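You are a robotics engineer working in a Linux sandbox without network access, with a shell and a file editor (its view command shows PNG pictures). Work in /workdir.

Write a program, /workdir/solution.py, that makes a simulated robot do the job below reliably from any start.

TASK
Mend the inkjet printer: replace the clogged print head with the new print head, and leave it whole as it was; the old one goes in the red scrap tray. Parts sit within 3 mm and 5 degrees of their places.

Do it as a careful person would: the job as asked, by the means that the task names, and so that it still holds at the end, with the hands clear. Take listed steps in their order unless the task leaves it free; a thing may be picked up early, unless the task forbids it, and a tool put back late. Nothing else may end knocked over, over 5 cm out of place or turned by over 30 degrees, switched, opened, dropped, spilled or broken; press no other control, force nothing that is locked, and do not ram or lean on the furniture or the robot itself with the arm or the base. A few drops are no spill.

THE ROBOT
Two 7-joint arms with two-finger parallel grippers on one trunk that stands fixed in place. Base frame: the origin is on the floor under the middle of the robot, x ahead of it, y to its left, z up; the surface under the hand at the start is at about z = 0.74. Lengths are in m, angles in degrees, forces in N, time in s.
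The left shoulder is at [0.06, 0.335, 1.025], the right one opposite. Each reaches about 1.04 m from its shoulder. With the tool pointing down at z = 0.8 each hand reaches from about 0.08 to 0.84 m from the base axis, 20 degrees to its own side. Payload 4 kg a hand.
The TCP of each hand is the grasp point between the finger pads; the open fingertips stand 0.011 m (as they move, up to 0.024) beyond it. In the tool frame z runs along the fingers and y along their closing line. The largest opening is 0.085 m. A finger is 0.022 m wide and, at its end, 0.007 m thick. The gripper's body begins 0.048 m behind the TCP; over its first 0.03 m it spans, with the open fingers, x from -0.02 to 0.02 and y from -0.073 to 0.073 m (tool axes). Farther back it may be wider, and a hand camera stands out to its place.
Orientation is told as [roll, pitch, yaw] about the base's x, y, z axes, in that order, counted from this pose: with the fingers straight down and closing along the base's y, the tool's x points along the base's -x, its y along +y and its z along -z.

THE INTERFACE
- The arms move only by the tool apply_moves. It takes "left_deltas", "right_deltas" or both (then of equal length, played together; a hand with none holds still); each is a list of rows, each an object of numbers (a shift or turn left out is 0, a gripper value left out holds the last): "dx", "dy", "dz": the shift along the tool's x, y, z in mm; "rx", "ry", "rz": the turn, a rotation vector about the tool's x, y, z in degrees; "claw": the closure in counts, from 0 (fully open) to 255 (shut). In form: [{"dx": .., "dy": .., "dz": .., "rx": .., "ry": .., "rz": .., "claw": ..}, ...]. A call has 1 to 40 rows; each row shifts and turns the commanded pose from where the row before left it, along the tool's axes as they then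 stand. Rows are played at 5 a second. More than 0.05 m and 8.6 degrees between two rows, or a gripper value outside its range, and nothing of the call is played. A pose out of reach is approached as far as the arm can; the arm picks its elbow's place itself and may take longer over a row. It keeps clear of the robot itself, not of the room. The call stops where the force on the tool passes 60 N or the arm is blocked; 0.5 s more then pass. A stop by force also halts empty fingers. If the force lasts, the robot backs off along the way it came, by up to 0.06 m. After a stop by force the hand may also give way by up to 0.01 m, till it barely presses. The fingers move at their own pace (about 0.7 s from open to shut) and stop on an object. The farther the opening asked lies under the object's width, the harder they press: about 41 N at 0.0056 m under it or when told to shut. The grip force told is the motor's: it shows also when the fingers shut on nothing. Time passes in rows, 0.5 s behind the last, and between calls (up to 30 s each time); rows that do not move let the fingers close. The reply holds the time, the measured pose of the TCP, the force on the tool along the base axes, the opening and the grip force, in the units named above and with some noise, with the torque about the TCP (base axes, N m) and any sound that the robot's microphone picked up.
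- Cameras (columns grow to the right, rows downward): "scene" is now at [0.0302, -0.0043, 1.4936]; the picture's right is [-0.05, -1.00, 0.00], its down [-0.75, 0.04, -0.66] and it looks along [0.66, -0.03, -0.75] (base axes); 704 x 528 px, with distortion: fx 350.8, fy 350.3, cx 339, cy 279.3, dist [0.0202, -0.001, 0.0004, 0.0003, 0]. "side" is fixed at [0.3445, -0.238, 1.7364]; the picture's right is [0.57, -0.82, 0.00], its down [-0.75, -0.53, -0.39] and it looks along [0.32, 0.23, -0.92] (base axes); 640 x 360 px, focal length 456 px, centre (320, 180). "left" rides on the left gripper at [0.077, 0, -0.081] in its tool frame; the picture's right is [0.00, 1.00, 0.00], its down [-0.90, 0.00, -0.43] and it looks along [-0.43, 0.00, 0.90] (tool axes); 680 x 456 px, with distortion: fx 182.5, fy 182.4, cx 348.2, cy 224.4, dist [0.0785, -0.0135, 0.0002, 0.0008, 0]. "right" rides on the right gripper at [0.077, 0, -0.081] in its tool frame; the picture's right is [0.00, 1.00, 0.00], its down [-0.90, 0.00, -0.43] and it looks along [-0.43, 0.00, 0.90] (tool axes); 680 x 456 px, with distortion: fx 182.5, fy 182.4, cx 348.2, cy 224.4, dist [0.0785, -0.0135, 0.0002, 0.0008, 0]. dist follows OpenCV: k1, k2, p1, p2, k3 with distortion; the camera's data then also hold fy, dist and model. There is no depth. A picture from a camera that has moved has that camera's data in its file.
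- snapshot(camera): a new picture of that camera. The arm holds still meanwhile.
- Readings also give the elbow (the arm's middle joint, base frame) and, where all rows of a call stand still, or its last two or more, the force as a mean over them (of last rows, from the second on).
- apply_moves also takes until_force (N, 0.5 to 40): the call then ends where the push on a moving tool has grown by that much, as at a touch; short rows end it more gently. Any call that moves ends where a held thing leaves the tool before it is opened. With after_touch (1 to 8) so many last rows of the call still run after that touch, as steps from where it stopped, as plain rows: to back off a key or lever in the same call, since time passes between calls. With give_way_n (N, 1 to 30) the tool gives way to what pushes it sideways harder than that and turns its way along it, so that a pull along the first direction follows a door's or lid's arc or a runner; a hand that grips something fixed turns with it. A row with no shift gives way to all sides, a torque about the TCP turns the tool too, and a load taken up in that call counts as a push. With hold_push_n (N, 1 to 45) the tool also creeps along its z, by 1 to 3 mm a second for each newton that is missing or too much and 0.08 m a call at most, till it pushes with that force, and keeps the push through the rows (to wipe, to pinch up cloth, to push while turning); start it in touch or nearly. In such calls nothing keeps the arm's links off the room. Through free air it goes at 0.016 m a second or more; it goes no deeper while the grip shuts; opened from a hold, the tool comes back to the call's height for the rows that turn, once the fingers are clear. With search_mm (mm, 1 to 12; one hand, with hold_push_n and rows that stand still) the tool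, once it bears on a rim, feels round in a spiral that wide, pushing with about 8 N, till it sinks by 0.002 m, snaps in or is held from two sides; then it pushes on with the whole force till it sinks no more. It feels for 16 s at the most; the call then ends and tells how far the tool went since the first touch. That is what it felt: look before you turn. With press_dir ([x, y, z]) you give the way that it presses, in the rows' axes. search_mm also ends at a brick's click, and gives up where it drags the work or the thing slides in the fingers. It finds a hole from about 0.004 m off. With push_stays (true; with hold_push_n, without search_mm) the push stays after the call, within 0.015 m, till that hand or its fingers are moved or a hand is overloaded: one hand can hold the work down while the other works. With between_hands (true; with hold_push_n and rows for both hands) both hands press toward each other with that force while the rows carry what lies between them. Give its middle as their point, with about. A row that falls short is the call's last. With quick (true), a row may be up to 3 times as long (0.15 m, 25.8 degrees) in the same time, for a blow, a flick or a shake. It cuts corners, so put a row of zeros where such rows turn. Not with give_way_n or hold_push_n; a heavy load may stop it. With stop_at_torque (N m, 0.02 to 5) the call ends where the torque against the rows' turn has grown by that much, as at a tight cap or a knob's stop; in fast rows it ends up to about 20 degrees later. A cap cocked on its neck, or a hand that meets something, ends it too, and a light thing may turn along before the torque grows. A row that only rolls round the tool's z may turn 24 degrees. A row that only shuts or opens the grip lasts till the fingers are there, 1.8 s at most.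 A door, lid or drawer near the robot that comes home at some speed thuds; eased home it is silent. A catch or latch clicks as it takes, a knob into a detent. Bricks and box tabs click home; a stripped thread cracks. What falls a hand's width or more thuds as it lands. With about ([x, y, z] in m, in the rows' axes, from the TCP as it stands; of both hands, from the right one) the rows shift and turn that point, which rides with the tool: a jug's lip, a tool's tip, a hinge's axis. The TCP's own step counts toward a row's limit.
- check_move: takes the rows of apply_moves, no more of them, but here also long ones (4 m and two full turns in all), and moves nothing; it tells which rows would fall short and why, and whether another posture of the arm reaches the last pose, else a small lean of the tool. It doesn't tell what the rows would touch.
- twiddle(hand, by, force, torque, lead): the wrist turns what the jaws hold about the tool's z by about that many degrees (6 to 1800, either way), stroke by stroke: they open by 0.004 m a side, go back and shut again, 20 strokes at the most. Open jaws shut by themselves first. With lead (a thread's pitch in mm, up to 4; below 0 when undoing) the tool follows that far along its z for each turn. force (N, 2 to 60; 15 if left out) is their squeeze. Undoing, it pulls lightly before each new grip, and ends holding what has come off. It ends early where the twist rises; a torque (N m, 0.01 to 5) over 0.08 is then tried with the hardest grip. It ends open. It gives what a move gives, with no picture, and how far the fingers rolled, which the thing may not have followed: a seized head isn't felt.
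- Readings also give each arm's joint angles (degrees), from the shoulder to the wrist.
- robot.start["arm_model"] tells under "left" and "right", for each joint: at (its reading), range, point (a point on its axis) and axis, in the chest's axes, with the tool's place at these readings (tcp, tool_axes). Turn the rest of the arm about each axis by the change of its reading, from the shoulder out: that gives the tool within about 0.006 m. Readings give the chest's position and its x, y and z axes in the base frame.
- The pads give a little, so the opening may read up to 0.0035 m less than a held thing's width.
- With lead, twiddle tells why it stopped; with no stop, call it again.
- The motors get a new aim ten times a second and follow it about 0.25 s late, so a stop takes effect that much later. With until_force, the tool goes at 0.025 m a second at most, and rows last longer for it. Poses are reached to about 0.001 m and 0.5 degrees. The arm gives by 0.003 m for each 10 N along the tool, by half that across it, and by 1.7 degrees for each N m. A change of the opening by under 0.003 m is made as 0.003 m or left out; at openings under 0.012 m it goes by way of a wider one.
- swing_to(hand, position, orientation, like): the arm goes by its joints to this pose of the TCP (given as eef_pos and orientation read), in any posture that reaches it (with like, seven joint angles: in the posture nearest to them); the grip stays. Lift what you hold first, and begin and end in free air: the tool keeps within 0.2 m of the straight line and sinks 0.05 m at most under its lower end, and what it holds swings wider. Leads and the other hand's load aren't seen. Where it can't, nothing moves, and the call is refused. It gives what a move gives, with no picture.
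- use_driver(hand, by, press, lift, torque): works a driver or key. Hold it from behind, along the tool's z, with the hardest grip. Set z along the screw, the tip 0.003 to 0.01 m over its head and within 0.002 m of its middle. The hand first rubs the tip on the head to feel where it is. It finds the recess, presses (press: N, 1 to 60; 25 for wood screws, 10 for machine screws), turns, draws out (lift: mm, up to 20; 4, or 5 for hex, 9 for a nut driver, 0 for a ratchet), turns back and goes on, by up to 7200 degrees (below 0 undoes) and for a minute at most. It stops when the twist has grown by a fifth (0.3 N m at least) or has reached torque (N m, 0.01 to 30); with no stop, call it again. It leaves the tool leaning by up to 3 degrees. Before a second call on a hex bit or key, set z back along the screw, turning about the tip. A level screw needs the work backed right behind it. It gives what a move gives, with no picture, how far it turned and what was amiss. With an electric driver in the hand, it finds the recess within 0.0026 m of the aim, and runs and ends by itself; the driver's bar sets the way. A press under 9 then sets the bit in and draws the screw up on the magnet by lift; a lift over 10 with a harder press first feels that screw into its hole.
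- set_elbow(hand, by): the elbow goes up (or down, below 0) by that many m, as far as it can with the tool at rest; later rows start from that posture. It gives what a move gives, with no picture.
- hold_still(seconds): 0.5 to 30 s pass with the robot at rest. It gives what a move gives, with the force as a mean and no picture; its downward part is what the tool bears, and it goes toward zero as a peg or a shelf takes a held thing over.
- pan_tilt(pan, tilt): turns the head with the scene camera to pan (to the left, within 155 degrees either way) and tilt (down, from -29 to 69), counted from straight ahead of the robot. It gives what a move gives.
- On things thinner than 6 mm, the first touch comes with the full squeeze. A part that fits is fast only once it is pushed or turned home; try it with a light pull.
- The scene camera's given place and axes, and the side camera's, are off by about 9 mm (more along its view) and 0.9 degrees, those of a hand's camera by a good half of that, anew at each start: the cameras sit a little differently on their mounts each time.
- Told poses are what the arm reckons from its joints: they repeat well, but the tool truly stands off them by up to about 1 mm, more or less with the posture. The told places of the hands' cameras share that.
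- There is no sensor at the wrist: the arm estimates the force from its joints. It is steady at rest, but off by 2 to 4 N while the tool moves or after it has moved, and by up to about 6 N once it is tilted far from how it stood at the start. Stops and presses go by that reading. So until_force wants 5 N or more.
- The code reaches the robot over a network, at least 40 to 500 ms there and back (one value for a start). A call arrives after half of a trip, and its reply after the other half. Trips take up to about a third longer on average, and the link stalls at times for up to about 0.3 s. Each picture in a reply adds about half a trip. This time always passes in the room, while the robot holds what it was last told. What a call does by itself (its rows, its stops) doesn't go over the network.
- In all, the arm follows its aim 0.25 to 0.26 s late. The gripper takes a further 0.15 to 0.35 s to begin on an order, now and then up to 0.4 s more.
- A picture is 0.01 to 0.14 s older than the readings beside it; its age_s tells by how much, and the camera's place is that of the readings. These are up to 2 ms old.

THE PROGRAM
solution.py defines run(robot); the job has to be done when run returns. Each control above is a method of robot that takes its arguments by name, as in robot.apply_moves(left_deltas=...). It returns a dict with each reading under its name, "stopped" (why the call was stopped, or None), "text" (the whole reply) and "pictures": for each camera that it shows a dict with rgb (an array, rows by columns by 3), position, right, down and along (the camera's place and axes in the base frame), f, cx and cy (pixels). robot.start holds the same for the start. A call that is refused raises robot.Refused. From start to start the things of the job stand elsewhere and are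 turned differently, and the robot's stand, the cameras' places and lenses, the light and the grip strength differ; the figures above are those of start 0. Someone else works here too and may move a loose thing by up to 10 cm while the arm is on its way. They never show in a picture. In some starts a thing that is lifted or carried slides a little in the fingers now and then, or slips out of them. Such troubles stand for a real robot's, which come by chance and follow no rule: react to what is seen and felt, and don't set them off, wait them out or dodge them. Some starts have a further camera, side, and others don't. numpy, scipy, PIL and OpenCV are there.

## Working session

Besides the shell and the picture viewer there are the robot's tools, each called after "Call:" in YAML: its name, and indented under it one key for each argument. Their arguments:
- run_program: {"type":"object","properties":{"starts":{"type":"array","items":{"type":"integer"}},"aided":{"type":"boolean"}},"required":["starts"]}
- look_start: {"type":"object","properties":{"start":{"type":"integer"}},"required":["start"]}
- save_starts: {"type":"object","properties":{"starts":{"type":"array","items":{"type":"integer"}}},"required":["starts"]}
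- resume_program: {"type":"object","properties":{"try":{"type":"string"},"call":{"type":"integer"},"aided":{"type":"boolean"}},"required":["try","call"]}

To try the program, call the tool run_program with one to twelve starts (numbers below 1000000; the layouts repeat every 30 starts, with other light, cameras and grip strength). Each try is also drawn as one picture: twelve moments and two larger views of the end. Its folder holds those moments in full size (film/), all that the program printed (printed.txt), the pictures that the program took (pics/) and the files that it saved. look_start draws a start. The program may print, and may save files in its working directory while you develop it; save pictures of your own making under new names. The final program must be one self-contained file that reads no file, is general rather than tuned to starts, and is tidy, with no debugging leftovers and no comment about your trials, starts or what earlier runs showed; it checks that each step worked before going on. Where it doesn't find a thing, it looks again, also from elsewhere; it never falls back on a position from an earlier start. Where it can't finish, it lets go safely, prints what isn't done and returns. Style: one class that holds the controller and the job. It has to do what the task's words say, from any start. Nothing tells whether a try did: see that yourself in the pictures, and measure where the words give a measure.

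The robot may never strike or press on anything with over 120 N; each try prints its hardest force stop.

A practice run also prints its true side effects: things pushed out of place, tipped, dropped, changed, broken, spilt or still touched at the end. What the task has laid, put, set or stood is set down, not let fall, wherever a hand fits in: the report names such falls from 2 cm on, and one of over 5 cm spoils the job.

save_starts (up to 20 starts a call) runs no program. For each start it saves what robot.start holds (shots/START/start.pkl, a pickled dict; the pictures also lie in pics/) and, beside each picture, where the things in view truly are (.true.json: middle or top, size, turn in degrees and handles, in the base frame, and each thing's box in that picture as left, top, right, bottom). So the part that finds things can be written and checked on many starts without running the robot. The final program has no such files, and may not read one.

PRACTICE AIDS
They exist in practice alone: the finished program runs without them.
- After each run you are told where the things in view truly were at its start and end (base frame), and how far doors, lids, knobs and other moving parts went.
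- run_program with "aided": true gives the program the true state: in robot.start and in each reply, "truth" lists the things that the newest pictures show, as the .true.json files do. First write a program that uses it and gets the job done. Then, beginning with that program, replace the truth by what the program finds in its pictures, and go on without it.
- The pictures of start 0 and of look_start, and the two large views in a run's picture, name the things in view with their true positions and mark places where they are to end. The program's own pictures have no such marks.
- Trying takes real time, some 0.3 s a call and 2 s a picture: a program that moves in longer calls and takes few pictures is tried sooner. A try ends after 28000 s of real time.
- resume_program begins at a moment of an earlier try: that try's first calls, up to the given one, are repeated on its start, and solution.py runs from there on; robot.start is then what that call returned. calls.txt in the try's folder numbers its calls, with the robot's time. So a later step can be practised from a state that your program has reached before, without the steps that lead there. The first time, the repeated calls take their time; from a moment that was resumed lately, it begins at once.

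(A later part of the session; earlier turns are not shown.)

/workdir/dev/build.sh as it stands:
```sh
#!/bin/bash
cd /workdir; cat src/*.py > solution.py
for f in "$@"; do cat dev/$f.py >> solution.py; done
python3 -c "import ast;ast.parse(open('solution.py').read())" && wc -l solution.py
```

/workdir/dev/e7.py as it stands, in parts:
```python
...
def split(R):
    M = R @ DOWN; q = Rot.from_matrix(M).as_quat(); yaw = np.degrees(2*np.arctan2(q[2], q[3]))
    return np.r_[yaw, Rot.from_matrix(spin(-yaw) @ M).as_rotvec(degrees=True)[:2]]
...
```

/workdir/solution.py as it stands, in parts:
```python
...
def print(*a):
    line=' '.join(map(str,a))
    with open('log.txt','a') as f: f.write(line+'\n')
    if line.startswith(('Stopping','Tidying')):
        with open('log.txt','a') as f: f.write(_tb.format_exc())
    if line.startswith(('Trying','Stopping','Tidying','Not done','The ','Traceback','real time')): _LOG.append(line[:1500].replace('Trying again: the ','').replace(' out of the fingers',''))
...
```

```bash
cd /workdir; rm -rf src_025; cp -r src src_025; dev/build.sh; python3 - <<'EOF'
import ast,re,collections
s=open('solution.py').read(); t=ast.parse(s)
words=collections.Counter(re.findall(r'[A-Za-z_]\w*',s))
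names={n.name for n in ast.walk(t) if isinstance(n,(ast.FunctionDef,ast.ClassDef))}|{n.id for n in ast.walk(t) if isinstance(n,ast.Name) and isinstance(n.ctx,ast.Store)}
print('used once:',[n for n in names if words[n]<2])
for f in ast.walk(t):
    if isinstance(f,ast.FunctionDef):
        loads={n.id for n in ast.walk(f) if isinstance(n,ast.Name) and isinstance(n.ctx,ast.Load)}
        un=[a.arg for a in f.args.args if a.arg not in loads and a.arg!='self']+[n.id for n in ast.walk(f) if isinstance(n,ast.Name) and isinstance(n.ctx,ast.Store) and n.id not in loads and n.id!='_']
        if un: print(f.name,un)
print('longest line',max(map(len,s.split('\n'))))
EOF
grep -n -i "truth\|debug\|pickle\|open(\|TEST\|trial\|start [0-9]\|sleep" solution.py; grep -n "print(" solution.py; grep -n " # " solution.py | cut -c1-140; md5sum solution.py
```

```text
1532 solution.py
used once: ['__init__']
longest line 120
393:        trial, _, seen = arrange(state)
394:        step = trial @ inverse(motion)
458:    """Maps what is neither table nor a known thing: its greatest possible height, and where it is bulky."""
563:        trials = nudged(poses[:, None], moves[..., :3] * MM, moves[..., 3:])
564:        scores = evidence(views, shape, trials.reshape(-1, 4, 4), 200).reshape(len(poses), -1)
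565:        poses = trials[np.arange(len(poses)), scores.argmax(1)]
1100:            print("The left camera could not be checked against the printer.")
1425:                print(f"Trying again: {setback}.")
1508:                    print("Not done: the printer is not back in its place.")
1512:                print(f"Tidying up was held up: {reason}.")
1513:        print("Not done: tidying up.")
1524:            print("The new head and both cartridges are seated, and the old head lies in the tray.")
1527:            print(f"Stopping: {reason}. Not done: {left}.")
23:PAINTS = np.array([  # red, green, blue, spread of the log brightness, spread of the hue
271:RIM_Z = TABLE_Z + 0.1  # of the carriage that takes the head
338:SHADINGS = np.array([0.6, 1, 1.7])  # how much more light one side of an edge may get than the other
619:        tints = np.log(np.array([colours, COLOURS[paint]]) + 0.03) @ (np.eye(3) - 1 / 6)  # brightness counts half
673:TIPS = rigid((0, 0, -0.024))  # from the shut fingers' tips to the grasp point
823:STAGING = {"colour cartridge": (-0.18, -0.15, 0), "black cartridge": (-0.18, -0.06, 0),  # in the printer's frame
825:BRACE = tool_pose((-0.091, 0.06, 0.084), 35, (-31, -22, 0)) @ TIPS  # fingertips on the front ledge
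826:STRONG_REACH = 0.53  # from the shoulder to where an arm can still pull a part off
828:FLAT, TIPPED = (8, 8, 1, 0.3, 0.3, 8), (8, 8, 8, 10, 10, 10)  # slacks of a thing at rest
829:RAW_MOUNT, TRUED_MOUNT = (4, 4, 10, 0.7, 0.7, 0.7), (1, 1, 2, 0.2, 0.2, 0.2)  # slacks of a hand's camera
830:SLIDE = (4, 0.5, 3, 0.15, 4, 0.3)  # slack of a part between the fingers
833:GAPES = (0.02, 0.014, 0.009)  # how much wider than a part the fingers open, as room allows
851:        self.places = {}  # the poses of the things that are at rest
852:        self.clutter, self.bulk = relief([]), np.zeros(MAP_SHAPE, bool)  # what else is on the table
853:        self.home = None  # the printer's pose at the outset
854:        self.held = None  # the part in a hand, and how it is gripped
855:        self.lost = None  # the name and last place of a thing that has to be looked for
856:        self.vouched = None  # the part whose pose several views have just borne out
857:        self.latched = set()  # the parts that were heard to snap in
858:        self.shunned = []  # hands and tool poses that have failed
859:        self.left_behind = []  # the poses that the part at hand was taken from
861:    # ------------------------------------------------------------ readings and moves
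982:    # ------------------------------------------------------------ what is where
1011:    # ------------------------------------------------------------ looking
1177:        self.clutter[near & ~self.bulk] = TABLE_Z  # it may have been charted as clutter
1194:    # ------------------------------------------------------------ choosing
1242:        if name in self.seated():  # with the camera away from the hand that holds the printer down
1273:    # ------------------------------------------------------------ taking and putting
1352:            if step > 0:  # eases sideways loads, which would jam the part
1354:            else:  # tips the wrist as it gives, so that the push stays on the part's middle
1428:    # ------------------------------------------------------------ the printer as a whole
1453:                    self.drag(goal @ ledge, 0.005 * UP * (way[0] > 0))  # pushing would press it on the table
1475:    # ------------------------------------------------------------ the steps
23117974976f979964bfe0b3a7a25e70  solution.py
```

Call:
run_program:
  starts: [43,44,45,46,47,48,49,50,51,52]

```text
start 43: the program ran to its end; ended at 810 s after 314 calls; force stops 0; side effects: none; picture: runs/026_start43/film.png
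truly, at the start (base frame, m): new print head middle [0.789, 0.153, 0.765], turned 16.0 degrees; black ink cartridge middle [0.671, -0.124, 0.85], turned -90.0 degrees; colour ink cartridge middle [0.671, -0.151, 0.85], turned -90.0 degrees; clogged print head middle [0.666, -0.14, 0.835], turned -90.0 degrees; scrap tray top [0.62, 0.155, 0.744], turned -90.0 degrees; red scrap tray middle [0.62, 0.155, 0.755], turned -90.0 degrees; inkjet printer middle [0.69, -0.14, 0.802], turned -90.0 degrees; key cap middle [0.573, -0.561, 0.746], turned -116.0 degrees; key cap middle [0.632, -0.562, 0.746], turned -125.0 degrees
truly, at the end (base frame, m): new print head middle [0.666, -0.141, 0.835], turned -91.0 degrees; black ink cartridge middle [0.671, -0.125, 0.85], turned -91.0 degrees; colour ink cartridge middle [0.671, -0.153, 0.85], turned -91.0 degrees; clogged print head middle [0.597, 0.148, 0.769], turned -23.0 degrees; scrap tray top [0.619, 0.154, 0.744], turned -89.0 degrees; key cap middle [0.573, -0.561, 0.746], turned -116.0 degrees; key cap middle [0.577, -0.613, 0.746], turned -79.0 degrees; key cap middle [0.632, -0.562, 0.746], turned -125.0 degrees; key cap middle [0.628, -0.615, 0.746], turned -107.0 degrees
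The new head and both cartridges are seated, and the old head lies in the tray.

start 44: the program ran to its end; ended at 754 s after 291 calls; force stops 0; side effects: none; picture: runs/026_start44/film.png
truly, at the start (base frame, m): new print head middle [0.714, 0.136, 0.765], turned -43.0 degrees; black ink cartridge middle [0.621, -0.124, 0.85], turned -90.0 degrees; colour ink cartridge middle [0.621, -0.151, 0.85], turned -90.0 degrees; clogged print head middle [0.616, -0.14, 0.835], turned -90.0 degrees; scrap tray top [0.57, 0.155, 0.744], turned -90.0 degrees; red scrap tray middle [0.57, 0.155, 0.755], turned -90.0 degrees; inkjet printer middle [0.64, -0.14, 0.802], turned -90.0 degrees
truly, at the end (base frame, m): new print head middle [0.618, -0.142, 0.835], turned -91.0 degrees; black ink cartridge middle [0.624, -0.126, 0.85], turned -91.0 degrees; colour ink cartridge middle [0.623, -0.154, 0.85], turned -91.0 degrees; clogged print head middle [0.57, 0.154, 0.769], turned -30.0 degrees; scrap tray top [0.57, 0.155, 0.744], turned -90.0 degrees; key cap middle [0.523, -0.561, 0.746], turned -116.0 degrees; key cap middle [0.527, -0.613, 0.746], turned -79.0 degrees; key cap middle [0.582, -0.562, 0.746], turned -125.0 degrees; key cap middle [0.578, -0.615, 0.746], turned -107.0 degrees; key cap middle [0.633, -0.562, 0.746], turned -59.0 degrees; key cap middle [0.632, -0.616, 0.746], turned -59.0 degrees
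The new head and both cartridges are seated, and the old head lies in the tray.

start 45: the program ran to its end; ended at 689 s after 286 calls; force stops 0; side effects: none; picture: runs/026_start45/film.png
truly, at the start (base frame, m): new print head middle [0.693, 0.048, 0.765], turned -101.0 degrees; black ink cartridge middle [0.621, -0.174, 0.85], turned -90.0 degrees; colour ink cartridge middle [0.621, -0.201, 0.85], turned -90.0 degrees; clogged print head middle [0.616, -0.19, 0.835], turned -90.0 degrees; scrap tray top [0.57, 0.105, 0.744], turned -90.0 degrees; inkjet printer middle [0.64, -0.19, 0.802], turned -90.0 degrees; red scrap tray middle [0.57, 0.105, 0.755], turned -90.0 degrees; key cap middle [0.523, -0.611, 0.746], turned -116.0 degrees
truly, at the end (base frame, m): new print head middle [0.616, -0.191, 0.835], turned -91.0 degrees; black ink cartridge middle [0.621, -0.175, 0.85], turned -90.0 degrees; colour ink cartridge middle [0.62, -0.202, 0.85], turned -91.0 degrees; clogged print head middle [0.572, 0.105, 0.769], turned 15.0 degrees; scrap tray top [0.57, 0.105, 0.744], turned -90.0 degrees; key cap middle [0.523, -0.611, 0.746], turned -116.0 degrees; key cap middle [0.527, -0.663, 0.746], turned -79.0 degrees; key cap middle [0.582, -0.612, 0.746], turned -125.0 degrees; key cap middle [0.578, -0.665, 0.746], turned -107.0 degrees; key cap middle [0.633, -0.612, 0.746], turned -59.0 degrees; key cap middle [0.632, -0.666, 0.746], turned -59.0 degrees
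The new head and both cartridges are seated, and the old head lies in the tray.

start 46: the program ran to its end; ended at 802 s after 353 calls; force stops 0; side effects: none; picture: runs/026_start46/film.png
truly, at the start (base frame, m): new print head middle [0.755, 0.139, 0.765], turned 19.0 degrees; black ink cartridge middle [0.671, -0.124, 0.85], turned -90.0 degrees; colour ink cartridge middle [0.671, -0.151, 0.85], turned -90.0 degrees; clogged print head middle [0.666, -0.14, 0.835], turned -90.0 degrees; scrap tray top [0.62, 0.155, 0.744], turned -90.0 degrees; red scrap tray middle [0.62, 0.155, 0.755], turned -90.0 degrees; inkjet printer middle [0.69, -0.14, 0.802], turned -90.0 degrees
truly, at the end (base frame, m): new print head middle [0.672, -0.144, 0.835], turned -93.0 degrees; black ink cartridge middle [0.678, -0.128, 0.85], turned -93.0 degrees; colour ink cartridge middle [0.677, -0.155, 0.85], turned -92.0 degrees; clogged print head middle [0.62, 0.154, 0.769], turned -44.0 degrees; scrap tray top [0.62, 0.155, 0.744], turned -90.0 degrees; key cap middle [0.573, -0.562, 0.746], turned -116.0 degrees; key cap middle [0.577, -0.613, 0.746], turned -79.0 degrees; key cap middle [0.632, -0.562, 0.746], turned -125.0 degrees; key cap middle [0.628, -0.615, 0.746], turned -107.0 degrees
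The new head and both cartridges are seated, and the old head lies in the tray.

start 47: the program ran to its end; ended at 665 s after 279 calls; force stops 0; side effects: none; picture: runs/026_start47/film.png
truly, at the start (base frame, m): new print head middle [0.759, 0.03, 0.765], turned -129.0 degrees; black ink cartridge middle [0.671, -0.224, 0.85], turned -90.0 degrees; colour ink cartridge middle [0.671, -0.251, 0.85], turned -90.0 degrees; clogged print head middle [0.666, -0.24, 0.835], turned -90.0 degrees; scrap tray top [0.62, 0.055, 0.744], turned -90.0 degrees; inkjet printer middle [0.69, -0.24, 0.802], turned -90.0 degrees; red scrap tray middle [0.62, 0.055, 0.755], turned -90.0 degrees
truly, at the end (base frame, m): new print head middle [0.661, -0.241, 0.835], turned -90.0 degrees; black ink cartridge middle [0.666, -0.225, 0.85], turned -90.0 degrees; colour ink cartridge middle [0.666, -0.252, 0.85], turned -90.0 degrees; clogged print head middle [0.619, 0.056, 0.769], turned -15.0 degrees; scrap tray top [0.62, 0.055, 0.744], turned -90.0 degrees; key cap middle [0.573, -0.661, 0.746], turned -116.0 degrees; key cap middle [0.577, -0.713, 0.746], turned -79.0 degrees; key cap middle [0.632, -0.662, 0.746], turned -125.0 degrees
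The new head and both cartridges are seated, and the old head lies in the tray.

start 48: the program ran to its end; ended at 719 s after 326 calls; force stops 0; side effects: none; picture: runs/026_start48/film.png
truly, at the start (base frame, m): new print head middle [0.782, 0.25, 0.765], turned -100.0 degrees; black ink cartridge middle [0.671, -0.024, 0.85], turned -90.0 degrees; colour ink cartridge middle [0.671, -0.051, 0.85], turned -90.0 degrees; clogged print head middle [0.666, -0.04, 0.835], turned -90.0 degrees; scrap tray top [0.62, 0.255, 0.744], turned -90.0 degrees; red scrap tray middle [0.62, 0.255, 0.755], turned -90.0 degrees; inkjet printer middle [0.69, -0.04, 0.802], turned -90.0 degrees
truly, at the end (base frame, m): new print head middle [0.668, -0.051, 0.835], turned -92.0 degrees; black ink cartridge middle [0.674, -0.035, 0.85], turned -92.0 degrees; colour ink cartridge middle [0.673, -0.062, 0.85], turned -92.0 degrees; clogged print head middle [0.618, 0.254, 0.769], turned -164.0 degrees; scrap tray top [0.62, 0.255, 0.744], turned -90.0 degrees; key cap middle [0.577, -0.513, 0.746], turned -79.0 degrees; key cap middle [0.573, -0.462, 0.746], turned -116.0 degrees; key cap middle [0.628, -0.515, 0.746], turned -107.0 degrees; key cap middle [0.632, -0.462, 0.746], turned -125.0 degrees
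The new head and both cartridges are seated, and the old head lies in the tray.

start 49: the program ran to its end; ended at 684 s after 316 calls; force stops 0; side effects: none; picture: runs/026_start49/film.png
truly, at the start (base frame, m): new print head middle [0.749, 0.149, 0.765], turned 179.0 degrees; black ink cartridge middle [0.621, -0.074, 0.85], turned -90.0 degrees; colour ink cartridge middle [0.621, -0.101, 0.85], turned -90.0 degrees; clogged print head middle [0.616, -0.09, 0.835], turned -90.0 degrees; scrap tray top [0.616, 0.229, 0.744], turned 28.0 degrees; inkjet printer middle [0.64, -0.09, 0.802], turned -90.0 degrees; red scrap tray middle [0.616, 0.229, 0.755], turned 28.0 degrees
truly, at the end (base frame, m): new print head middle [0.617, -0.097, 0.835], turned -92.0 degrees; black ink cartridge middle [0.623, -0.081, 0.85], turned -92.0 degrees; colour ink cartridge middle [0.622, -0.108, 0.85], turned -91.0 degrees; clogged print head middle [0.615, 0.228, 0.769], turned -166.0 degrees; scrap tray top [0.616, 0.229, 0.744], turned 28.0 degrees; key cap middle [0.523, -0.511, 0.746], turned -116.0 degrees; key cap middle [0.527, -0.563, 0.746], turned -79.0 degrees; key cap middle [0.578, -0.565, 0.746], turned -107.0 degrees; key cap middle [0.582, -0.512, 0.746], turned -125.0 degrees; key cap middle [0.633, -0.512, 0.746], turned -59.0 degrees; key cap middle [0.632, -0.566, 0.746], turned -59.0 degrees
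The new head and both cartridges are seated, and the old head lies in the tray.

start 50: the program ran to its end; ended at 620 s after 288 calls; force stops 0; side effects: none; picture: runs/026_start50/film.png
truly, at the start (base frame, m): new print head middle [0.739, 0.169, 0.765], turned -116.0 degrees; black ink cartridge middle [0.621, -0.174, 0.85], turned -90.0 degrees; colour ink cartridge middle [0.621, -0.201, 0.85], turned -90.0 degrees; clogged print head middle [0.616, -0.19, 0.835], turned -90.0 degrees; scrap tray top [0.57, 0.105, 0.744], turned -90.0 degrees; red scrap tray middle [0.57, 0.105, 0.755], turned -90.0 degrees; inkjet printer middle [0.64, -0.19, 0.802], turned -90.0 degrees
truly, at the end (base frame, m): new print head middle [0.615, -0.192, 0.835], turned -91.0 degrees; black ink cartridge middle [0.62, -0.176, 0.85], turned -91.0 degrees; colour ink cartridge middle [0.619, -0.203, 0.85], turned -91.0 degrees; clogged print head middle [0.57, 0.105, 0.769], turned 1.0 degrees; scrap tray top [0.57, 0.105, 0.744], turned -90.0 degrees; key cap middle [0.523, -0.612, 0.746], turned -116.0 degrees; key cap middle [0.527, -0.663, 0.746], turned -79.0 degrees; key cap middle [0.582, -0.612, 0.746], turned -125.0 degrees; key cap middle [0.578, -0.665, 0.746], turned -107.0 degrees; key cap middle [0.632, -0.612, 0.746], turned -59.0 degrees; key cap middle [0.632, -0.667, 0.746], turned -59.0 degrees
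The new head and both cartridges are seated, and the old head lies in the tray.

start 51: the program ran to its end; ended at 735 s after 323 calls; force stops 0; side effects: none; picture: runs/026_start51/film.png
truly, at the start (base frame, m): new print head middle [0.734, 0.181, 0.765], turned -33.0 degrees; black ink cartridge middle [0.621, -0.074, 0.85], turned -90.0 degrees; colour ink cartridge middle [0.621, -0.101, 0.85], turned -90.0 degrees; clogged print head middle [0.616, -0.09, 0.835], turned -90.0 degrees; scrap tray top [0.57, 0.205, 0.744], turned -90.0 degrees; red scrap tray middle [0.57, 0.205, 0.755], turned -90.0 degrees; inkjet printer middle [0.64, -0.09, 0.802], turned -90.0 degrees
truly, at the end (base frame, m): new print head middle [0.614, -0.097, 0.835], turned -92.0 degrees; black ink cartridge middle [0.62, -0.081, 0.85], turned -92.0 degrees; colour ink cartridge middle [0.619, -0.108, 0.85], turned -92.0 degrees; clogged print head middle [0.569, 0.204, 0.769], turned 150.0 degrees; scrap tray top [0.57, 0.205, 0.744], turned -90.0 degrees; key cap middle [0.523, -0.512, 0.746], turned -116.0 degrees; key cap middle [0.527, -0.563, 0.746], turned -79.0 degrees; key cap middle [0.578, -0.565, 0.746], turned -107.0 degrees; key cap middle [0.582, -0.512, 0.746], turned -125.0 degrees; key cap middle [0.632, -0.512, 0.746], turned -59.0 degrees; key cap middle [0.632, -0.567, 0.746], turned -59.0 degrees
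The new head and both cartridges are seated, and the old head lies in the tray.

start 52: the program ran to its end; ended at 730 s after 305 calls; force stops 0; side effects: none; picture: runs/026_start52/film.png
truly, at the start (base frame, m): new print head middle [0.76, 0.155, 0.765], turned 84.0 degrees; black ink cartridge middle [0.671, -0.124, 0.85], turned -90.0 degrees; colour ink cartridge middle [0.671, -0.151, 0.85], turned -90.0 degrees; clogged print head middle [0.666, -0.14, 0.835], turned -90.0 degrees; scrap tray top [0.62, 0.155, 0.744], turned -90.0 degrees; red scrap tray middle [0.62, 0.155, 0.755], turned -90.0 degrees; inkjet printer middle [0.69, -0.14, 0.802], turned -90.0 degrees
truly, at the end (base frame, m): new print head middle [0.664, -0.142, 0.835], turned -91.0 degrees; black ink cartridge middle [0.67, -0.126, 0.85], turned -91.0 degrees; colour ink cartridge middle [0.669, -0.153, 0.85], turned -91.0 degrees; clogged print head middle [0.621, 0.155, 0.769], turned 134.0 degrees; scrap tray top [0.62, 0.155, 0.744], turned -90.0 degrees; key cap middle [0.573, -0.562, 0.746], turned -116.0 degrees; key cap middle [0.577, -0.613, 0.746], turned -79.0 degrees; key cap middle [0.632, -0.562, 0.746], turned -125.0 degrees; key cap middle [0.628, -0.615, 0.746], turned -107.0 degrees
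The new head and both cartridges are seated, and the old head lies in the tray.
```

```bash
cd /workdir; md5sum solution.py; cat src/*.py | cmp - solution.py && echo "clean build"; for d in runs/026_start*; do echo "$d: $(cat $d/printed.txt | tr '\n' '|')"; done; ls runs/026_start43 runs/026_start43/film; ls runs/026_start43/pics | tail -12
```

```text
23117974976f979964bfe0b3a7a25e70  solution.py
clean build
runs/026_start43: The new head and both cartridges are seated, and the old head lies in the tray.|
runs/026_start44: The new head and both cartridges are seated, and the old head lies in the tray.|
runs/026_start45: The new head and both cartridges are seated, and the old head lies in the tray.|
runs/026_start46: The new head and both cartridges are seated, and the old head lies in the tray.|
runs/026_start47: The new head and both cartridges are seated, and the old head lies in the tray.|
runs/026_start48: The new head and both cartridges are seated, and the old head lies in the tray.|
runs/026_start49: The new head and both cartridges are seated, and the old head lies in the tray.|
runs/026_start50: The new head and both cartridges are seated, and the old head lies in the tray.|
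runs/026_start51: The new head and both cartridges are seated, and the old head lies in the tray.|
runs/026_start52: The new head and both cartridges are seated, and the old head lies in the tray.|
runs/026_start43:
calls.txt
film
film.png
pics
printed.txt
solution.py

runs/026_start43/film:
00_0s.png
01_28s.png
02_66s.png
03_91s.png
04_117s.png
05_179s.png
06_233s.png
07_344s.png
08_428s.png
09_537s.png
10_751s.png
11_810s.png
328_left.json
328_left.png
331_left.json
331_left.png
334_left.json
334_left.png
351_right.json
351_right.png
355_right.json
355_right.png
358_right.json
358_right.png
```

View /workdir/runs/026_start43/film.png

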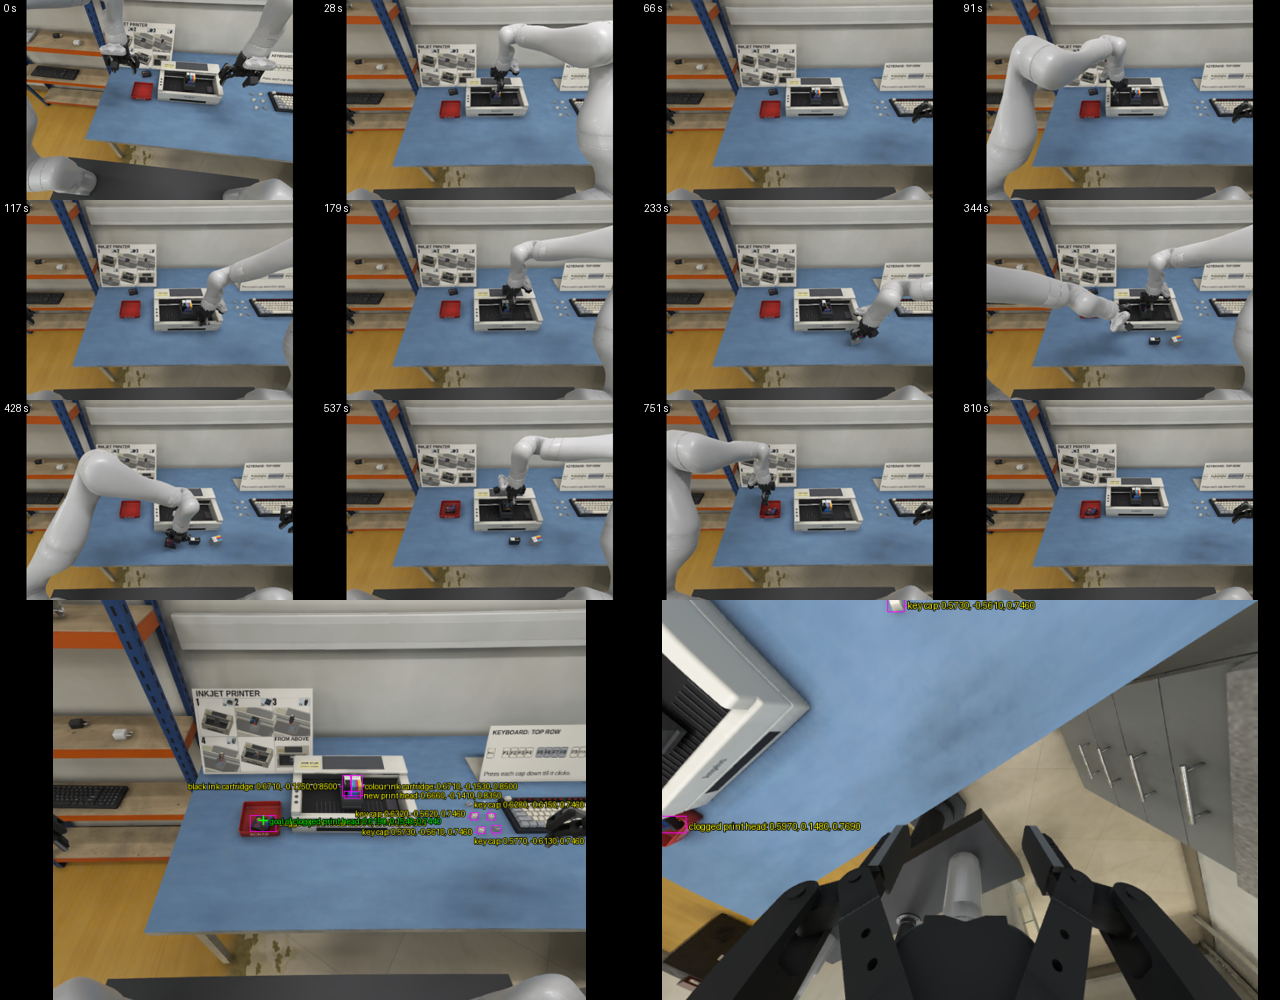

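Call:
run_program:
  starts: [53,54,55,56,57,60,61,62,63,64]

```text
start 53: the program ran to its end; ended at 677 s after 296 calls; force stops 0; side effects: none; picture: runs/027_start53/film.png
truly, at the start (base frame, m): new print head middle [0.766, 0.137, 0.765], turned -53.0 degrees; black ink cartridge middle [0.671, -0.124, 0.85], turned -90.0 degrees; colour ink cartridge middle [0.671, -0.151, 0.85], turned -90.0 degrees; clogged print head middle [0.666, -0.14, 0.835], turned -90.0 degrees; scrap tray top [0.62, 0.155, 0.744], turned -90.0 degrees; red scrap tray middle [0.62, 0.155, 0.755], turned -90.0 degrees
truly, at the end (base frame, m): new print head middle [0.669, -0.141, 0.835], turned -91.0 degrees; black ink cartridge middle [0.674, -0.125, 0.85], turned -91.0 degrees; colour ink cartridge middle [0.674, -0.153, 0.85], turned -91.0 degrees; clogged print head middle [0.621, 0.155, 0.769], turned -45.0 degrees; scrap tray top [0.62, 0.155, 0.744], turned -90.0 degrees; key cap middle [0.573, -0.561, 0.746], turned -116.0 degrees; key cap middle [0.577, -0.613, 0.746], turned -79.0 degrees; key cap middle [0.632, -0.562, 0.746], turned -125.0 degrees; key cap middle [0.628, -0.615, 0.746], turned -107.0 degrees
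The new head and both cartridges are seated, and the old head lies in the tray.

start 54: the program ran to its end; ended at 665 s after 292 calls; force stops 0; side effects: none; picture: runs/027_start54/film.png
truly, at the start (base frame, m): new print head middle [0.715, 0.173, 0.765], turned -96.0 degrees; black ink cartridge middle [0.621, -0.124, 0.85], turned -90.0 degrees; colour ink cartridge middle [0.621, -0.151, 0.85], turned -90.0 degrees; clogged print head middle [0.616, -0.14, 0.835], turned -90.0 degrees; scrap tray top [0.57, 0.155, 0.744], turned -90.0 degrees; inkjet printer middle [0.64, -0.14, 0.802], turned -90.0 degrees; red scrap tray middle [0.57, 0.155, 0.755], turned -90.0 degrees; key cap middle [0.523, -0.561, 0.746], turned -116.0 degrees
truly, at the end (base frame, m): new print head middle [0.615, -0.145, 0.835], turned -92.0 degrees; black ink cartridge middle [0.621, -0.129, 0.85], turned -92.0 degrees; colour ink cartridge middle [0.62, -0.156, 0.85], turned -92.0 degrees; clogged print head middle [0.572, 0.157, 0.769], turned -30.0 degrees; scrap tray top [0.57, 0.155, 0.744], turned -90.0 degrees; key cap middle [0.523, -0.561, 0.746], turned -116.0 degrees; key cap middle [0.527, -0.613, 0.746], turned -79.0 degrees; key cap middle [0.582, -0.562, 0.746], turned -125.0 degrees; key cap middle [0.578, -0.615, 0.746], turned -107.0 degrees; key cap middle [0.633, -0.562, 0.746], turned -59.0 degrees; key cap middle [0.632, -0.616, 0.746], turned -59.0 degrees
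The new head and both cartridges are seated, and the old head lies in the tray.

start 55: the program ran to its end; ended at 851 s after 350 calls; force stops 0; side effects: none; picture: runs/027_start55/film.png
truly, at the start (base frame, m): new print head middle [0.769, 0.256, 0.765], turned -136.0 degrees; black ink cartridge middle [0.671, -0.024, 0.85], turned -90.0 degrees; colour ink cartridge middle [0.671, -0.051, 0.85], turned -90.0 degrees; clogged print head middle [0.666, -0.04, 0.835], turned -90.0 degrees; scrap tray top [0.62, 0.255, 0.744], turned -90.0 degrees; inkjet printer middle [0.69, -0.04, 0.802], turned -90.0 degrees; red scrap tray middle [0.62, 0.255, 0.755], turned -90.0 degrees; key cap middle [0.573, -0.462, 0.746], turned -116.0 degrees; key cap middle [0.632, -0.462, 0.746], turned -125.0 degrees; key cap middle [0.682, -0.462, 0.746], turned -59.0 degrees; key cap middle [0.577, -0.513, 0.746], turned -79.0 degrees
truly, at the end (base frame, m): new print head middle [0.668, -0.041, 0.835], turned -91.0 degrees; black ink cartridge middle [0.673, -0.025, 0.85], turned -91.0 degrees; colour ink cartridge middle [0.673, -0.053, 0.85], turned -91.0 degrees; clogged print head middle [0.62, 0.258, 0.769], turned -30.0 degrees; scrap tray top [0.62, 0.255, 0.744], turned -90.0 degrees; key cap middle [0.577, -0.513, 0.746], turned -79.0 degrees; key cap middle [0.573, -0.462, 0.746], turned -116.0 degrees; key cap middle [0.628, -0.515, 0.746], turned -107.0 degrees; key cap middle [0.632, -0.462, 0.746], turned -125.0 degrees
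Trying again: the old head is not where it was.
The new head and both cartridges are seated, and the old head lies in the tray.

start 56: the program ran to its end; ended at 628 s after 278 calls; force stops 0; side effects: none; picture: runs/027_start56/film.png
truly, at the start (base frame, m): new print head middle [0.729, 0.117, 0.765], turned 66.0 degrees; black ink cartridge middle [0.621, -0.124, 0.85], turned -90.0 degrees; colour ink cartridge middle [0.621, -0.151, 0.85], turned -90.0 degrees; clogged print head middle [0.616, -0.14, 0.835], turned -90.0 degrees; scrap tray top [0.57, 0.155, 0.744], turned -90.0 degrees; red scrap tray middle [0.57, 0.155, 0.755], turned -90.0 degrees; inkjet printer middle [0.64, -0.14, 0.802], turned -90.0 degrees; leaflet middle [0.917, 0.192, 0.873], turned -91.0 degrees; key cap middle [0.523, -0.561, 0.746], turned -116.0 degrees
truly, at the end (base frame, m): new print head middle [0.616, -0.142, 0.835], turned -91.0 degrees; black ink cartridge middle [0.621, -0.126, 0.85], turned -91.0 degrees; colour ink cartridge middle [0.621, -0.153, 0.85], turned -91.0 degrees; clogged print head middle [0.571, 0.157, 0.769], turned -30.0 degrees; scrap tray top [0.57, 0.155, 0.744], turned -90.0 degrees; key cap middle [0.523, -0.561, 0.746], turned -116.0 degrees; key cap middle [0.527, -0.613, 0.746], turned -79.0 degrees; key cap middle [0.582, -0.562, 0.746], turned -125.0 degrees; key cap middle [0.578, -0.615, 0.746], turned -107.0 degrees; key cap middle [0.633, -0.562, 0.746], turned -59.0 degrees; key cap middle [0.632, -0.616, 0.746], turned -59.0 degrees
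The new head and both cartridges are seated, and the old head lies in the tray.

start 57: the program ran to its end; ended at 870 s after 356 calls; force stops 0; side effects: none; picture: runs/027_start57/film.png
truly, at the start (base frame, m): new print head middle [0.725, 0.22, 0.765], turned -116.0 degrees; black ink cartridge middle [0.621, -0.024, 0.85], turned -90.0 degrees; colour ink cartridge middle [0.621, -0.051, 0.85], turned -90.0 degrees; clogged print head middle [0.616, -0.04, 0.835], turned -90.0 degrees; scrap tray top [0.57, 0.255, 0.744], turned -90.0 degrees; inkjet printer middle [0.64, -0.04, 0.802], turned -90.0 degrees; red scrap tray middle [0.57, 0.255, 0.755], turned -90.0 degrees; key cap middle [0.523, -0.462, 0.746], turned -116.0 degrees; key cap middle [0.582, -0.462, 0.746], turned -125.0 degrees; key cap middle [0.632, -0.462, 0.746], turned -59.0 degrees
truly, at the end (base frame, m): new print head middle [0.617, -0.047, 0.835], turned -93.0 degrees; black ink cartridge middle [0.623, -0.031, 0.85], turned -93.0 degrees; colour ink cartridge middle [0.622, -0.058, 0.85], turned -93.0 degrees; clogged print head middle [0.57, 0.256, 0.769], turned 149.0 degrees; scrap tray top [0.57, 0.255, 0.744], turned -90.0 degrees; key cap middle [0.527, -0.513, 0.746], turned -79.0 degrees; key cap middle [0.523, -0.462, 0.746], turned -116.0 degrees; key cap middle [0.578, -0.515, 0.746], turned -107.0 degrees; key cap middle [0.582, -0.462, 0.746], turned -125.0 degrees; key cap middle [0.632, -0.517, 0.746], turned -59.0 degrees; key cap middle [0.632, -0.462, 0.746], turned -59.0 degrees; mechanical keyboard middle [0.58, -0.75, 0.758], turned -90.0 degrees
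Trying again: the new head is not where it was.
Trying again: the black cartridge slipped out of the fingers.
The new head and both cartridges are seated, and the old head lies in the tray.

start 60: the program ran to its end; ended at 642 s after 288 calls; force stops 0; side effects: none; picture: runs/027_start60/film.png
truly, at the start (base frame, m): new print head middle [0.768, 0.072, 0.765], turned -1.0 degrees; black ink cartridge middle [0.671, -0.224, 0.85], turned -90.0 degrees; colour ink cartridge middle [0.671, -0.251, 0.85], turned -90.0 degrees; clogged print head middle [0.666, -0.24, 0.835], turned -90.0 degrees; scrap tray top [0.62, 0.055, 0.744], turned -90.0 degrees; inkjet printer middle [0.69, -0.24, 0.802], turned -90.0 degrees; red scrap tray middle [0.62, 0.055, 0.755], turned -90.0 degrees
truly, at the end (base frame, m): new print head middle [0.665, -0.241, 0.835], turned -91.0 degrees; black ink cartridge middle [0.671, -0.225, 0.85], turned -91.0 degrees; colour ink cartridge middle [0.67, -0.252, 0.85], turned -92.0 degrees; clogged print head middle [0.621, 0.054, 0.769], turned -16.0 degrees; scrap tray top [0.62, 0.055, 0.744], turned -90.0 degrees; key cap middle [0.573, -0.661, 0.746], turned -116.0 degrees; key cap middle [0.577, -0.713, 0.746], turned -79.0 degrees; key cap middle [0.632, -0.662, 0.746], turned -125.0 degrees
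The new head and both cartridges are seated, and the old head lies in the tray.

start 61: the program ran to its end; ended at 698 s after 289 calls; force stops 0; side effects: none; picture: runs/027_start61/film.png
truly, at the start (base frame, m): new print head middle [0.696, 0.09, 0.765], turned -49.0 degrees; black ink cartridge middle [0.621, -0.174, 0.85], turned -90.0 degrees; colour ink cartridge middle [0.621, -0.201, 0.85], turned -90.0 degrees; clogged print head middle [0.616, -0.19, 0.835], turned -90.0 degrees; scrap tray top [0.57, 0.105, 0.744], turned -90.0 degrees; red scrap tray middle [0.57, 0.105, 0.755], turned -90.0 degrees; inkjet printer middle [0.64, -0.19, 0.802], turned -90.0 degrees
truly, at the end (base frame, m): new print head middle [0.614, -0.193, 0.835], turned -90.0 degrees; black ink cartridge middle [0.383, -0.265, 0.766], turned -60.0 degrees; colour ink cartridge middle [0.387, -0.361, 0.766], turned 0.0 degrees; clogged print head middle [0.569, 0.108, 0.769], turned 15.0 degrees; scrap tray top [0.57, 0.105, 0.744], turned -90.0 degrees; key cap middle [0.523, -0.611, 0.746], turned -116.0 degrees; key cap middle [0.527, -0.663, 0.746], turned -79.0 degrees; key cap middle [0.582, -0.612, 0.746], turned -125.0 degrees; key cap middle [0.578, -0.665, 0.746], turned -107.0 degrees; key cap middle [0.633, -0.612, 0.746], turned -59.0 degrees; key cap middle [0.632, -0.666, 0.746], turned -59.0 degrees
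Trying again: the black cartridge slipped out of the fingers.
Trying again: the black cartridge is not where it was.
Trying again: the black cartridge lies another way round.
Stopping: there is nowhere to put the black cartridge. Not done: black cartridge to the printer, colour cartridge to the printer.

start 62: the program ran to its end; ended at 706 s after 284 calls; force stops 0; side effects: none; picture: runs/027_start62/film.png
truly, at the start (base frame, m): new print head middle [0.73, 0.071, 0.765], turned -154.0 degrees; black ink cartridge middle [0.621, -0.224, 0.85], turned -90.0 degrees; colour ink cartridge middle [0.621, -0.251, 0.85], turned -90.0 degrees; clogged print head middle [0.616, -0.24, 0.835], turned -90.0 degrees; scrap tray top [0.57, 0.055, 0.744], turned -90.0 degrees; inkjet printer middle [0.64, -0.24, 0.802], turned -90.0 degrees; red scrap tray middle [0.57, 0.055, 0.755], turned -90.0 degrees
truly, at the end (base frame, m): new print head middle [0.614, -0.24, 0.835], turned -91.0 degrees; black ink cartridge middle [0.62, -0.224, 0.85], turned -91.0 degrees; colour ink cartridge middle [0.619, -0.251, 0.85], turned -91.0 degrees; clogged print head middle [0.572, 0.054, 0.769], turned 45.0 degrees; scrap tray top [0.57, 0.055, 0.744], turned -90.0 degrees; key cap middle [0.523, -0.661, 0.746], turned -116.0 degrees; key cap middle [0.527, -0.713, 0.746], turned -79.0 degrees; key cap middle [0.582, -0.662, 0.746], turned -125.0 degrees; key cap middle [0.578, -0.715, 0.746], turned -107.0 degrees; key cap middle [0.633, -0.662, 0.746], turned -59.0 degrees
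The new head and both cartridges are seated, and the old head lies in the tray.

start 63: the program ran to its end; ended at 720 s after 303 calls; force stops 0; side effects: none; picture: runs/027_start63/film.png
truly, at the start (base frame, m): new print head middle [0.756, 0.075, 0.765], turned -109.0 degrees; black ink cartridge middle [0.621, -0.174, 0.85], turned -90.0 degrees; colour ink cartridge middle [0.621, -0.201, 0.85], turned -90.0 degrees; clogged print head middle [0.616, -0.19, 0.835], turned -90.0 degrees; scrap tray top [0.57, 0.105, 0.744], turned -90.0 degrees; red scrap tray middle [0.57, 0.105, 0.755], turned -90.0 degrees; inkjet printer middle [0.64, -0.19, 0.802], turned -90.0 degrees
truly, at the end (base frame, m): new print head middle [0.615, -0.193, 0.835], turned -90.0 degrees; black ink cartridge middle [0.621, -0.177, 0.85], turned -91.0 degrees; colour ink cartridge middle [0.62, -0.204, 0.85], turned -91.0 degrees; clogged print head middle [0.568, 0.107, 0.769], turned 0.0 degrees; scrap tray top [0.57, 0.105, 0.744], turned -90.0 degrees; key cap middle [0.523, -0.611, 0.746], turned -116.0 degrees; key cap middle [0.527, -0.663, 0.746], turned -79.0 degrees; key cap middle [0.582, -0.612, 0.746], turned -125.0 degrees; key cap middle [0.578, -0.665, 0.746], turned -107.0 degrees; key cap middle [0.633, -0.612, 0.746], turned -59.0 degrees; key cap middle [0.632, -0.666, 0.746], turned -59.0 degrees
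Trying again: the fingers missed the colour cartridge.
The new head and both cartridges are seated, and the old head lies in the tray.

start 64: the program ran to its end; ended at 647 s after 286 calls; force stops 0; side effects: none; picture: runs/027_start64/film.png
truly, at the start (base frame, m): new print head middle [0.71, 0.175, 0.765], turned -101.0 degrees; black ink cartridge middle [0.621, -0.124, 0.85], turned -90.0 degrees; colour ink cartridge middle [0.621, -0.151, 0.85], turned -90.0 degrees; clogged print head middle [0.616, -0.14, 0.835], turned -90.0 degrees; scrap tray top [0.57, 0.155, 0.744], turned -90.0 degrees; red scrap tray middle [0.57, 0.155, 0.755], turned -90.0 degrees; inkjet printer middle [0.64, -0.14, 0.802], turned -90.0 degrees; leaflet middle [0.901, 0.17, 0.873], turned -85.0 degrees
truly, at the end (base frame, m): new print head middle [0.617, -0.143, 0.835], turned -91.0 degrees; black ink cartridge middle [0.622, -0.127, 0.85], turned -91.0 degrees; colour ink cartridge middle [0.622, -0.154, 0.85], turned -91.0 degrees; clogged print head middle [0.57, 0.157, 0.769], turned -29.0 degrees; scrap tray top [0.57, 0.155, 0.744], turned -90.0 degrees; key cap middle [0.523, -0.561, 0.746], turned -116.0 degrees; key cap middle [0.527, -0.613, 0.746], turned -79.0 degrees; key cap middle [0.582, -0.562, 0.746], turned -125.0 degrees; key cap middle [0.578, -0.615, 0.746], turned -107.0 degrees; key cap middle [0.633, -0.562, 0.746], turned -59.0 degrees; key cap middle [0.632, -0.616, 0.746], turned -59.0 degrees
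The new head and both cartridges are seated, and the old head lies in the tray.
```

```bash
cd /workdir; tail -75 runs/027_start61/calls.txt | awk '{printf "%s:%s:%s  ", $1,$2,substr($4,1,5)}'; echo; ls runs/027_start61/pics/*.png | tail -24 | xargs -n1 basename | tr '\n' ' '; echo; cat $(ls runs/027_start61/pics/*.json | tail -1); cat dev/mont.py
```

```text
215:537.5:snaps  216:541.2:check  217:547.0:apply  218:547.9:apply  219:548.2:check  220:552.5:apply  221:552.6:snaps  222:555.4:apply  223:560.0:apply  224:561.1:apply  225:562.3:apply  226:562.3:snaps  227:565.8:check  228:571.3:apply  229:571.4:snaps  230:577.5:apply  231:578.6:apply  232:579.8:apply  233:580.9:apply  234:582.1:apply  235:583.2:apply  236:584.4:apply  237:585.5:apply  238:586.9:apply  239:588.0:apply  240:590.0:apply  241:590.0:snaps  242:593.1:apply  243:593.4:check  244:598.6:apply  245:598.6:snaps  246:601.4:apply  247:601.8:check  248:605.2:apply  249:605.2:snaps  250:605.6:check  251:609.7:apply  252:609.8:snaps  253:614.5:check  254:619.8:apply  255:621.4:apply  256:621.7:check  257:629.3:apply  258:629.3:snaps  259:634.9:apply  260:636.7:apply  261:636.8:snaps  262:640.4:apply  263:641.6:apply  264:642.9:apply  265:644.9:apply  266:645.2:check  267:652.8:apply  268:654.2:apply  269:654.4:check  270:658.2:apply  271:662.9:apply  272:664.8:apply  273:667.3:apply  274:668.7:apply  275:670.0:apply  276:671.6:apply  277:673.6:apply  278:674.9:apply  279:675.3:check  280:677.5:apply  281:677.5:snaps  282:677.8:check  283:682.0:apply  284:682.0:snaps  285:682.4:check  286:686.5:apply  287:686.5:snaps  288:692.3:check  289:697.6:apply  
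176_left.png 183_left.png 186_left.png 193_left.png 199_right.png 203_right.png 224_right.png 231_right.png 237_left.png 243_left.png 247_left.png 254_left.png 260_right.png 265_right.png 269_right.png 281_right.png 286_right.png 290_right.png 293_right.png 299_left.png 303_left.png 324_right.png 327_right.png 330_right.png 
{"position": [0.5759, -0.1228, 1.0218], "right": [0.8695, 0.4939, 0.0029], "down": [0.4459, -0.7873, 0.4257], "along": [0.2126, -0.3689, -0.9049], "f": 182.5, "cx": 348.2, "cy": 224.4, "fy": 182.4, "dist": [0.0785, -0.0135, 0.0002, 0.0008, 0], "model": "radial", "age_s": 0.035}import sys,cv2,numpy as np
# usage: mont.py out cols scale x0,y0,x1,y1 files...
out,cols,sc,box=sys.argv[1],int(sys.argv[2]),float(sys.argv[3]),sys.argv[4]
ims=[]
for f in sys.argv[5:]:
    im=cv2.imread(f)
    if box!='-':
        x0,y0,x1,y1=map(int,box.split(',')); im=im[y0:y1,x0:x1]
    im=cv2.resize(im,None,fx=sc,fy=sc,interpolation=cv2.INTER_CUBIC if sc>=1 else cv2.INTER_AREA)
    cv2.putText(im,'/'.join(f.split('/')[-2:])[-40:],(3,14),0,0.5,(0,255,0),1)
    ims.append(im)
h=max(i.shape[0] for i in ims);w=max(i.shape[1] for i in ims)
ims=[cv2.copyMakeBorder(i,0,h-i.shape[0],0,w-i.shape[1],0) for i in ims]
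while len(ims)%cols: ims.append(ims[0]*0)
cv2.imwrite(out,np.vstack([np.hstack(ims[i:i+cols]) for i in range(0,len(ims),cols)]))
```

View /workdir/runs/027_start61/film.png

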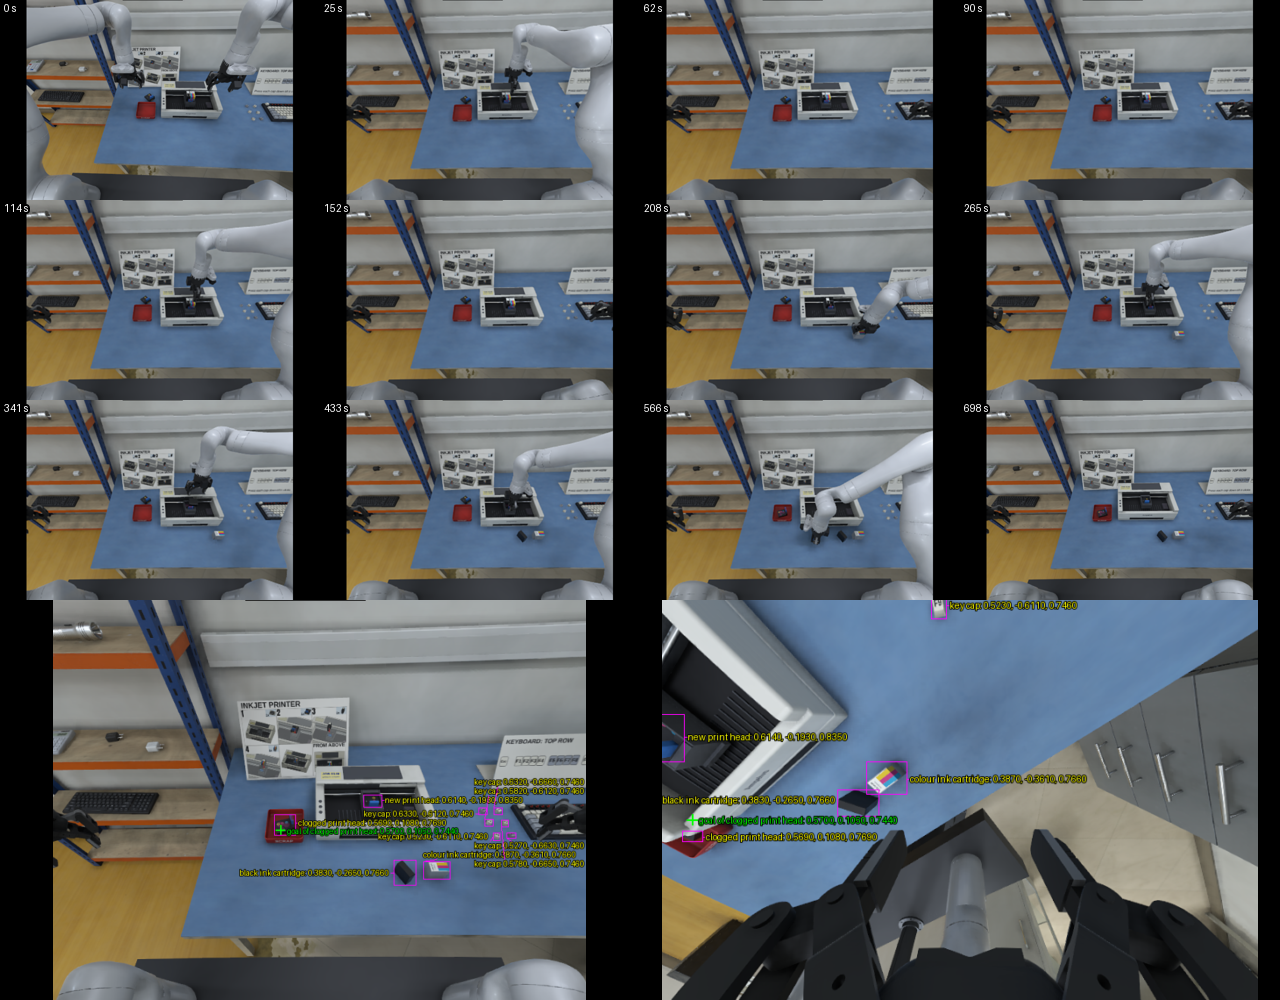

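```bash
cd /workdir; ls runs/027_start61/pics/*.png | xargs -n1 basename | tr '\n' ' '; cd runs/027_start61/pics; python3 ../../../dev/mont.py /workdir/pics/m.png 3 1.1 170,60,530,400 281_right.png 286_right.png 290_right.png 293_right.png 299_left.png 303_left.png; cat 299_left.json 303_left.json
```

```text
000_left.png 000_right.png 000_scene.png 000_side.png 006_scene.png 011_right.png 014_right.png 018_right.png 023_scene.png 029_left.png 032_left.png 036_left.png 058_right.png 061_right.png 065_right.png 069_scene.png 074_right.png 079_right.png 102_right.png 108_right.png 113_right.png 120_right.png 141_right.png 144_right.png 148_right.png 155_left.png 162_right.png 166_right.png 169_right.png 176_left.png 183_left.png 186_left.png 193_left.png 199_right.png 203_right.png 224_right.png 231_right.png 237_left.png 243_left.png 247_left.png 254_left.png 260_right.png 265_right.png 269_right.png 281_right.png 286_right.png 290_right.png 293_right.png 299_left.png 303_left.png 324_right.png 327_right.png 330_right.png {"position": [0.3502, -0.2106, 0.9376], "right": [-0.866, -0.5, 0.0013], "down": [-0.4726, 0.8177, -0.3286], "along": [0.1633, -0.2852, -0.9444], "f": 182.5, "cx": 348.2, "cy": 224.4, "fy": 182.4, "dist": [0.0785, -0.0135, 0.0002, 0.0008, 0], "model": "radial", "age_s": 0.038}{"position": [0.3707, -0.2456, 0.8956], "right": [-0.8656, -0.5009, -0.0016], "down": [-0.4706, 0.8143, -0.3396], "along": [0.1714, -0.2932, -0.9406], "f": 182.5, "cx": 348.2, "cy": 224.4, "fy": 182.4, "dist": [0.0785, -0.0135, 0.0002, 0.0008, 0], "model": "radial", "age_s": 0.025}
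```

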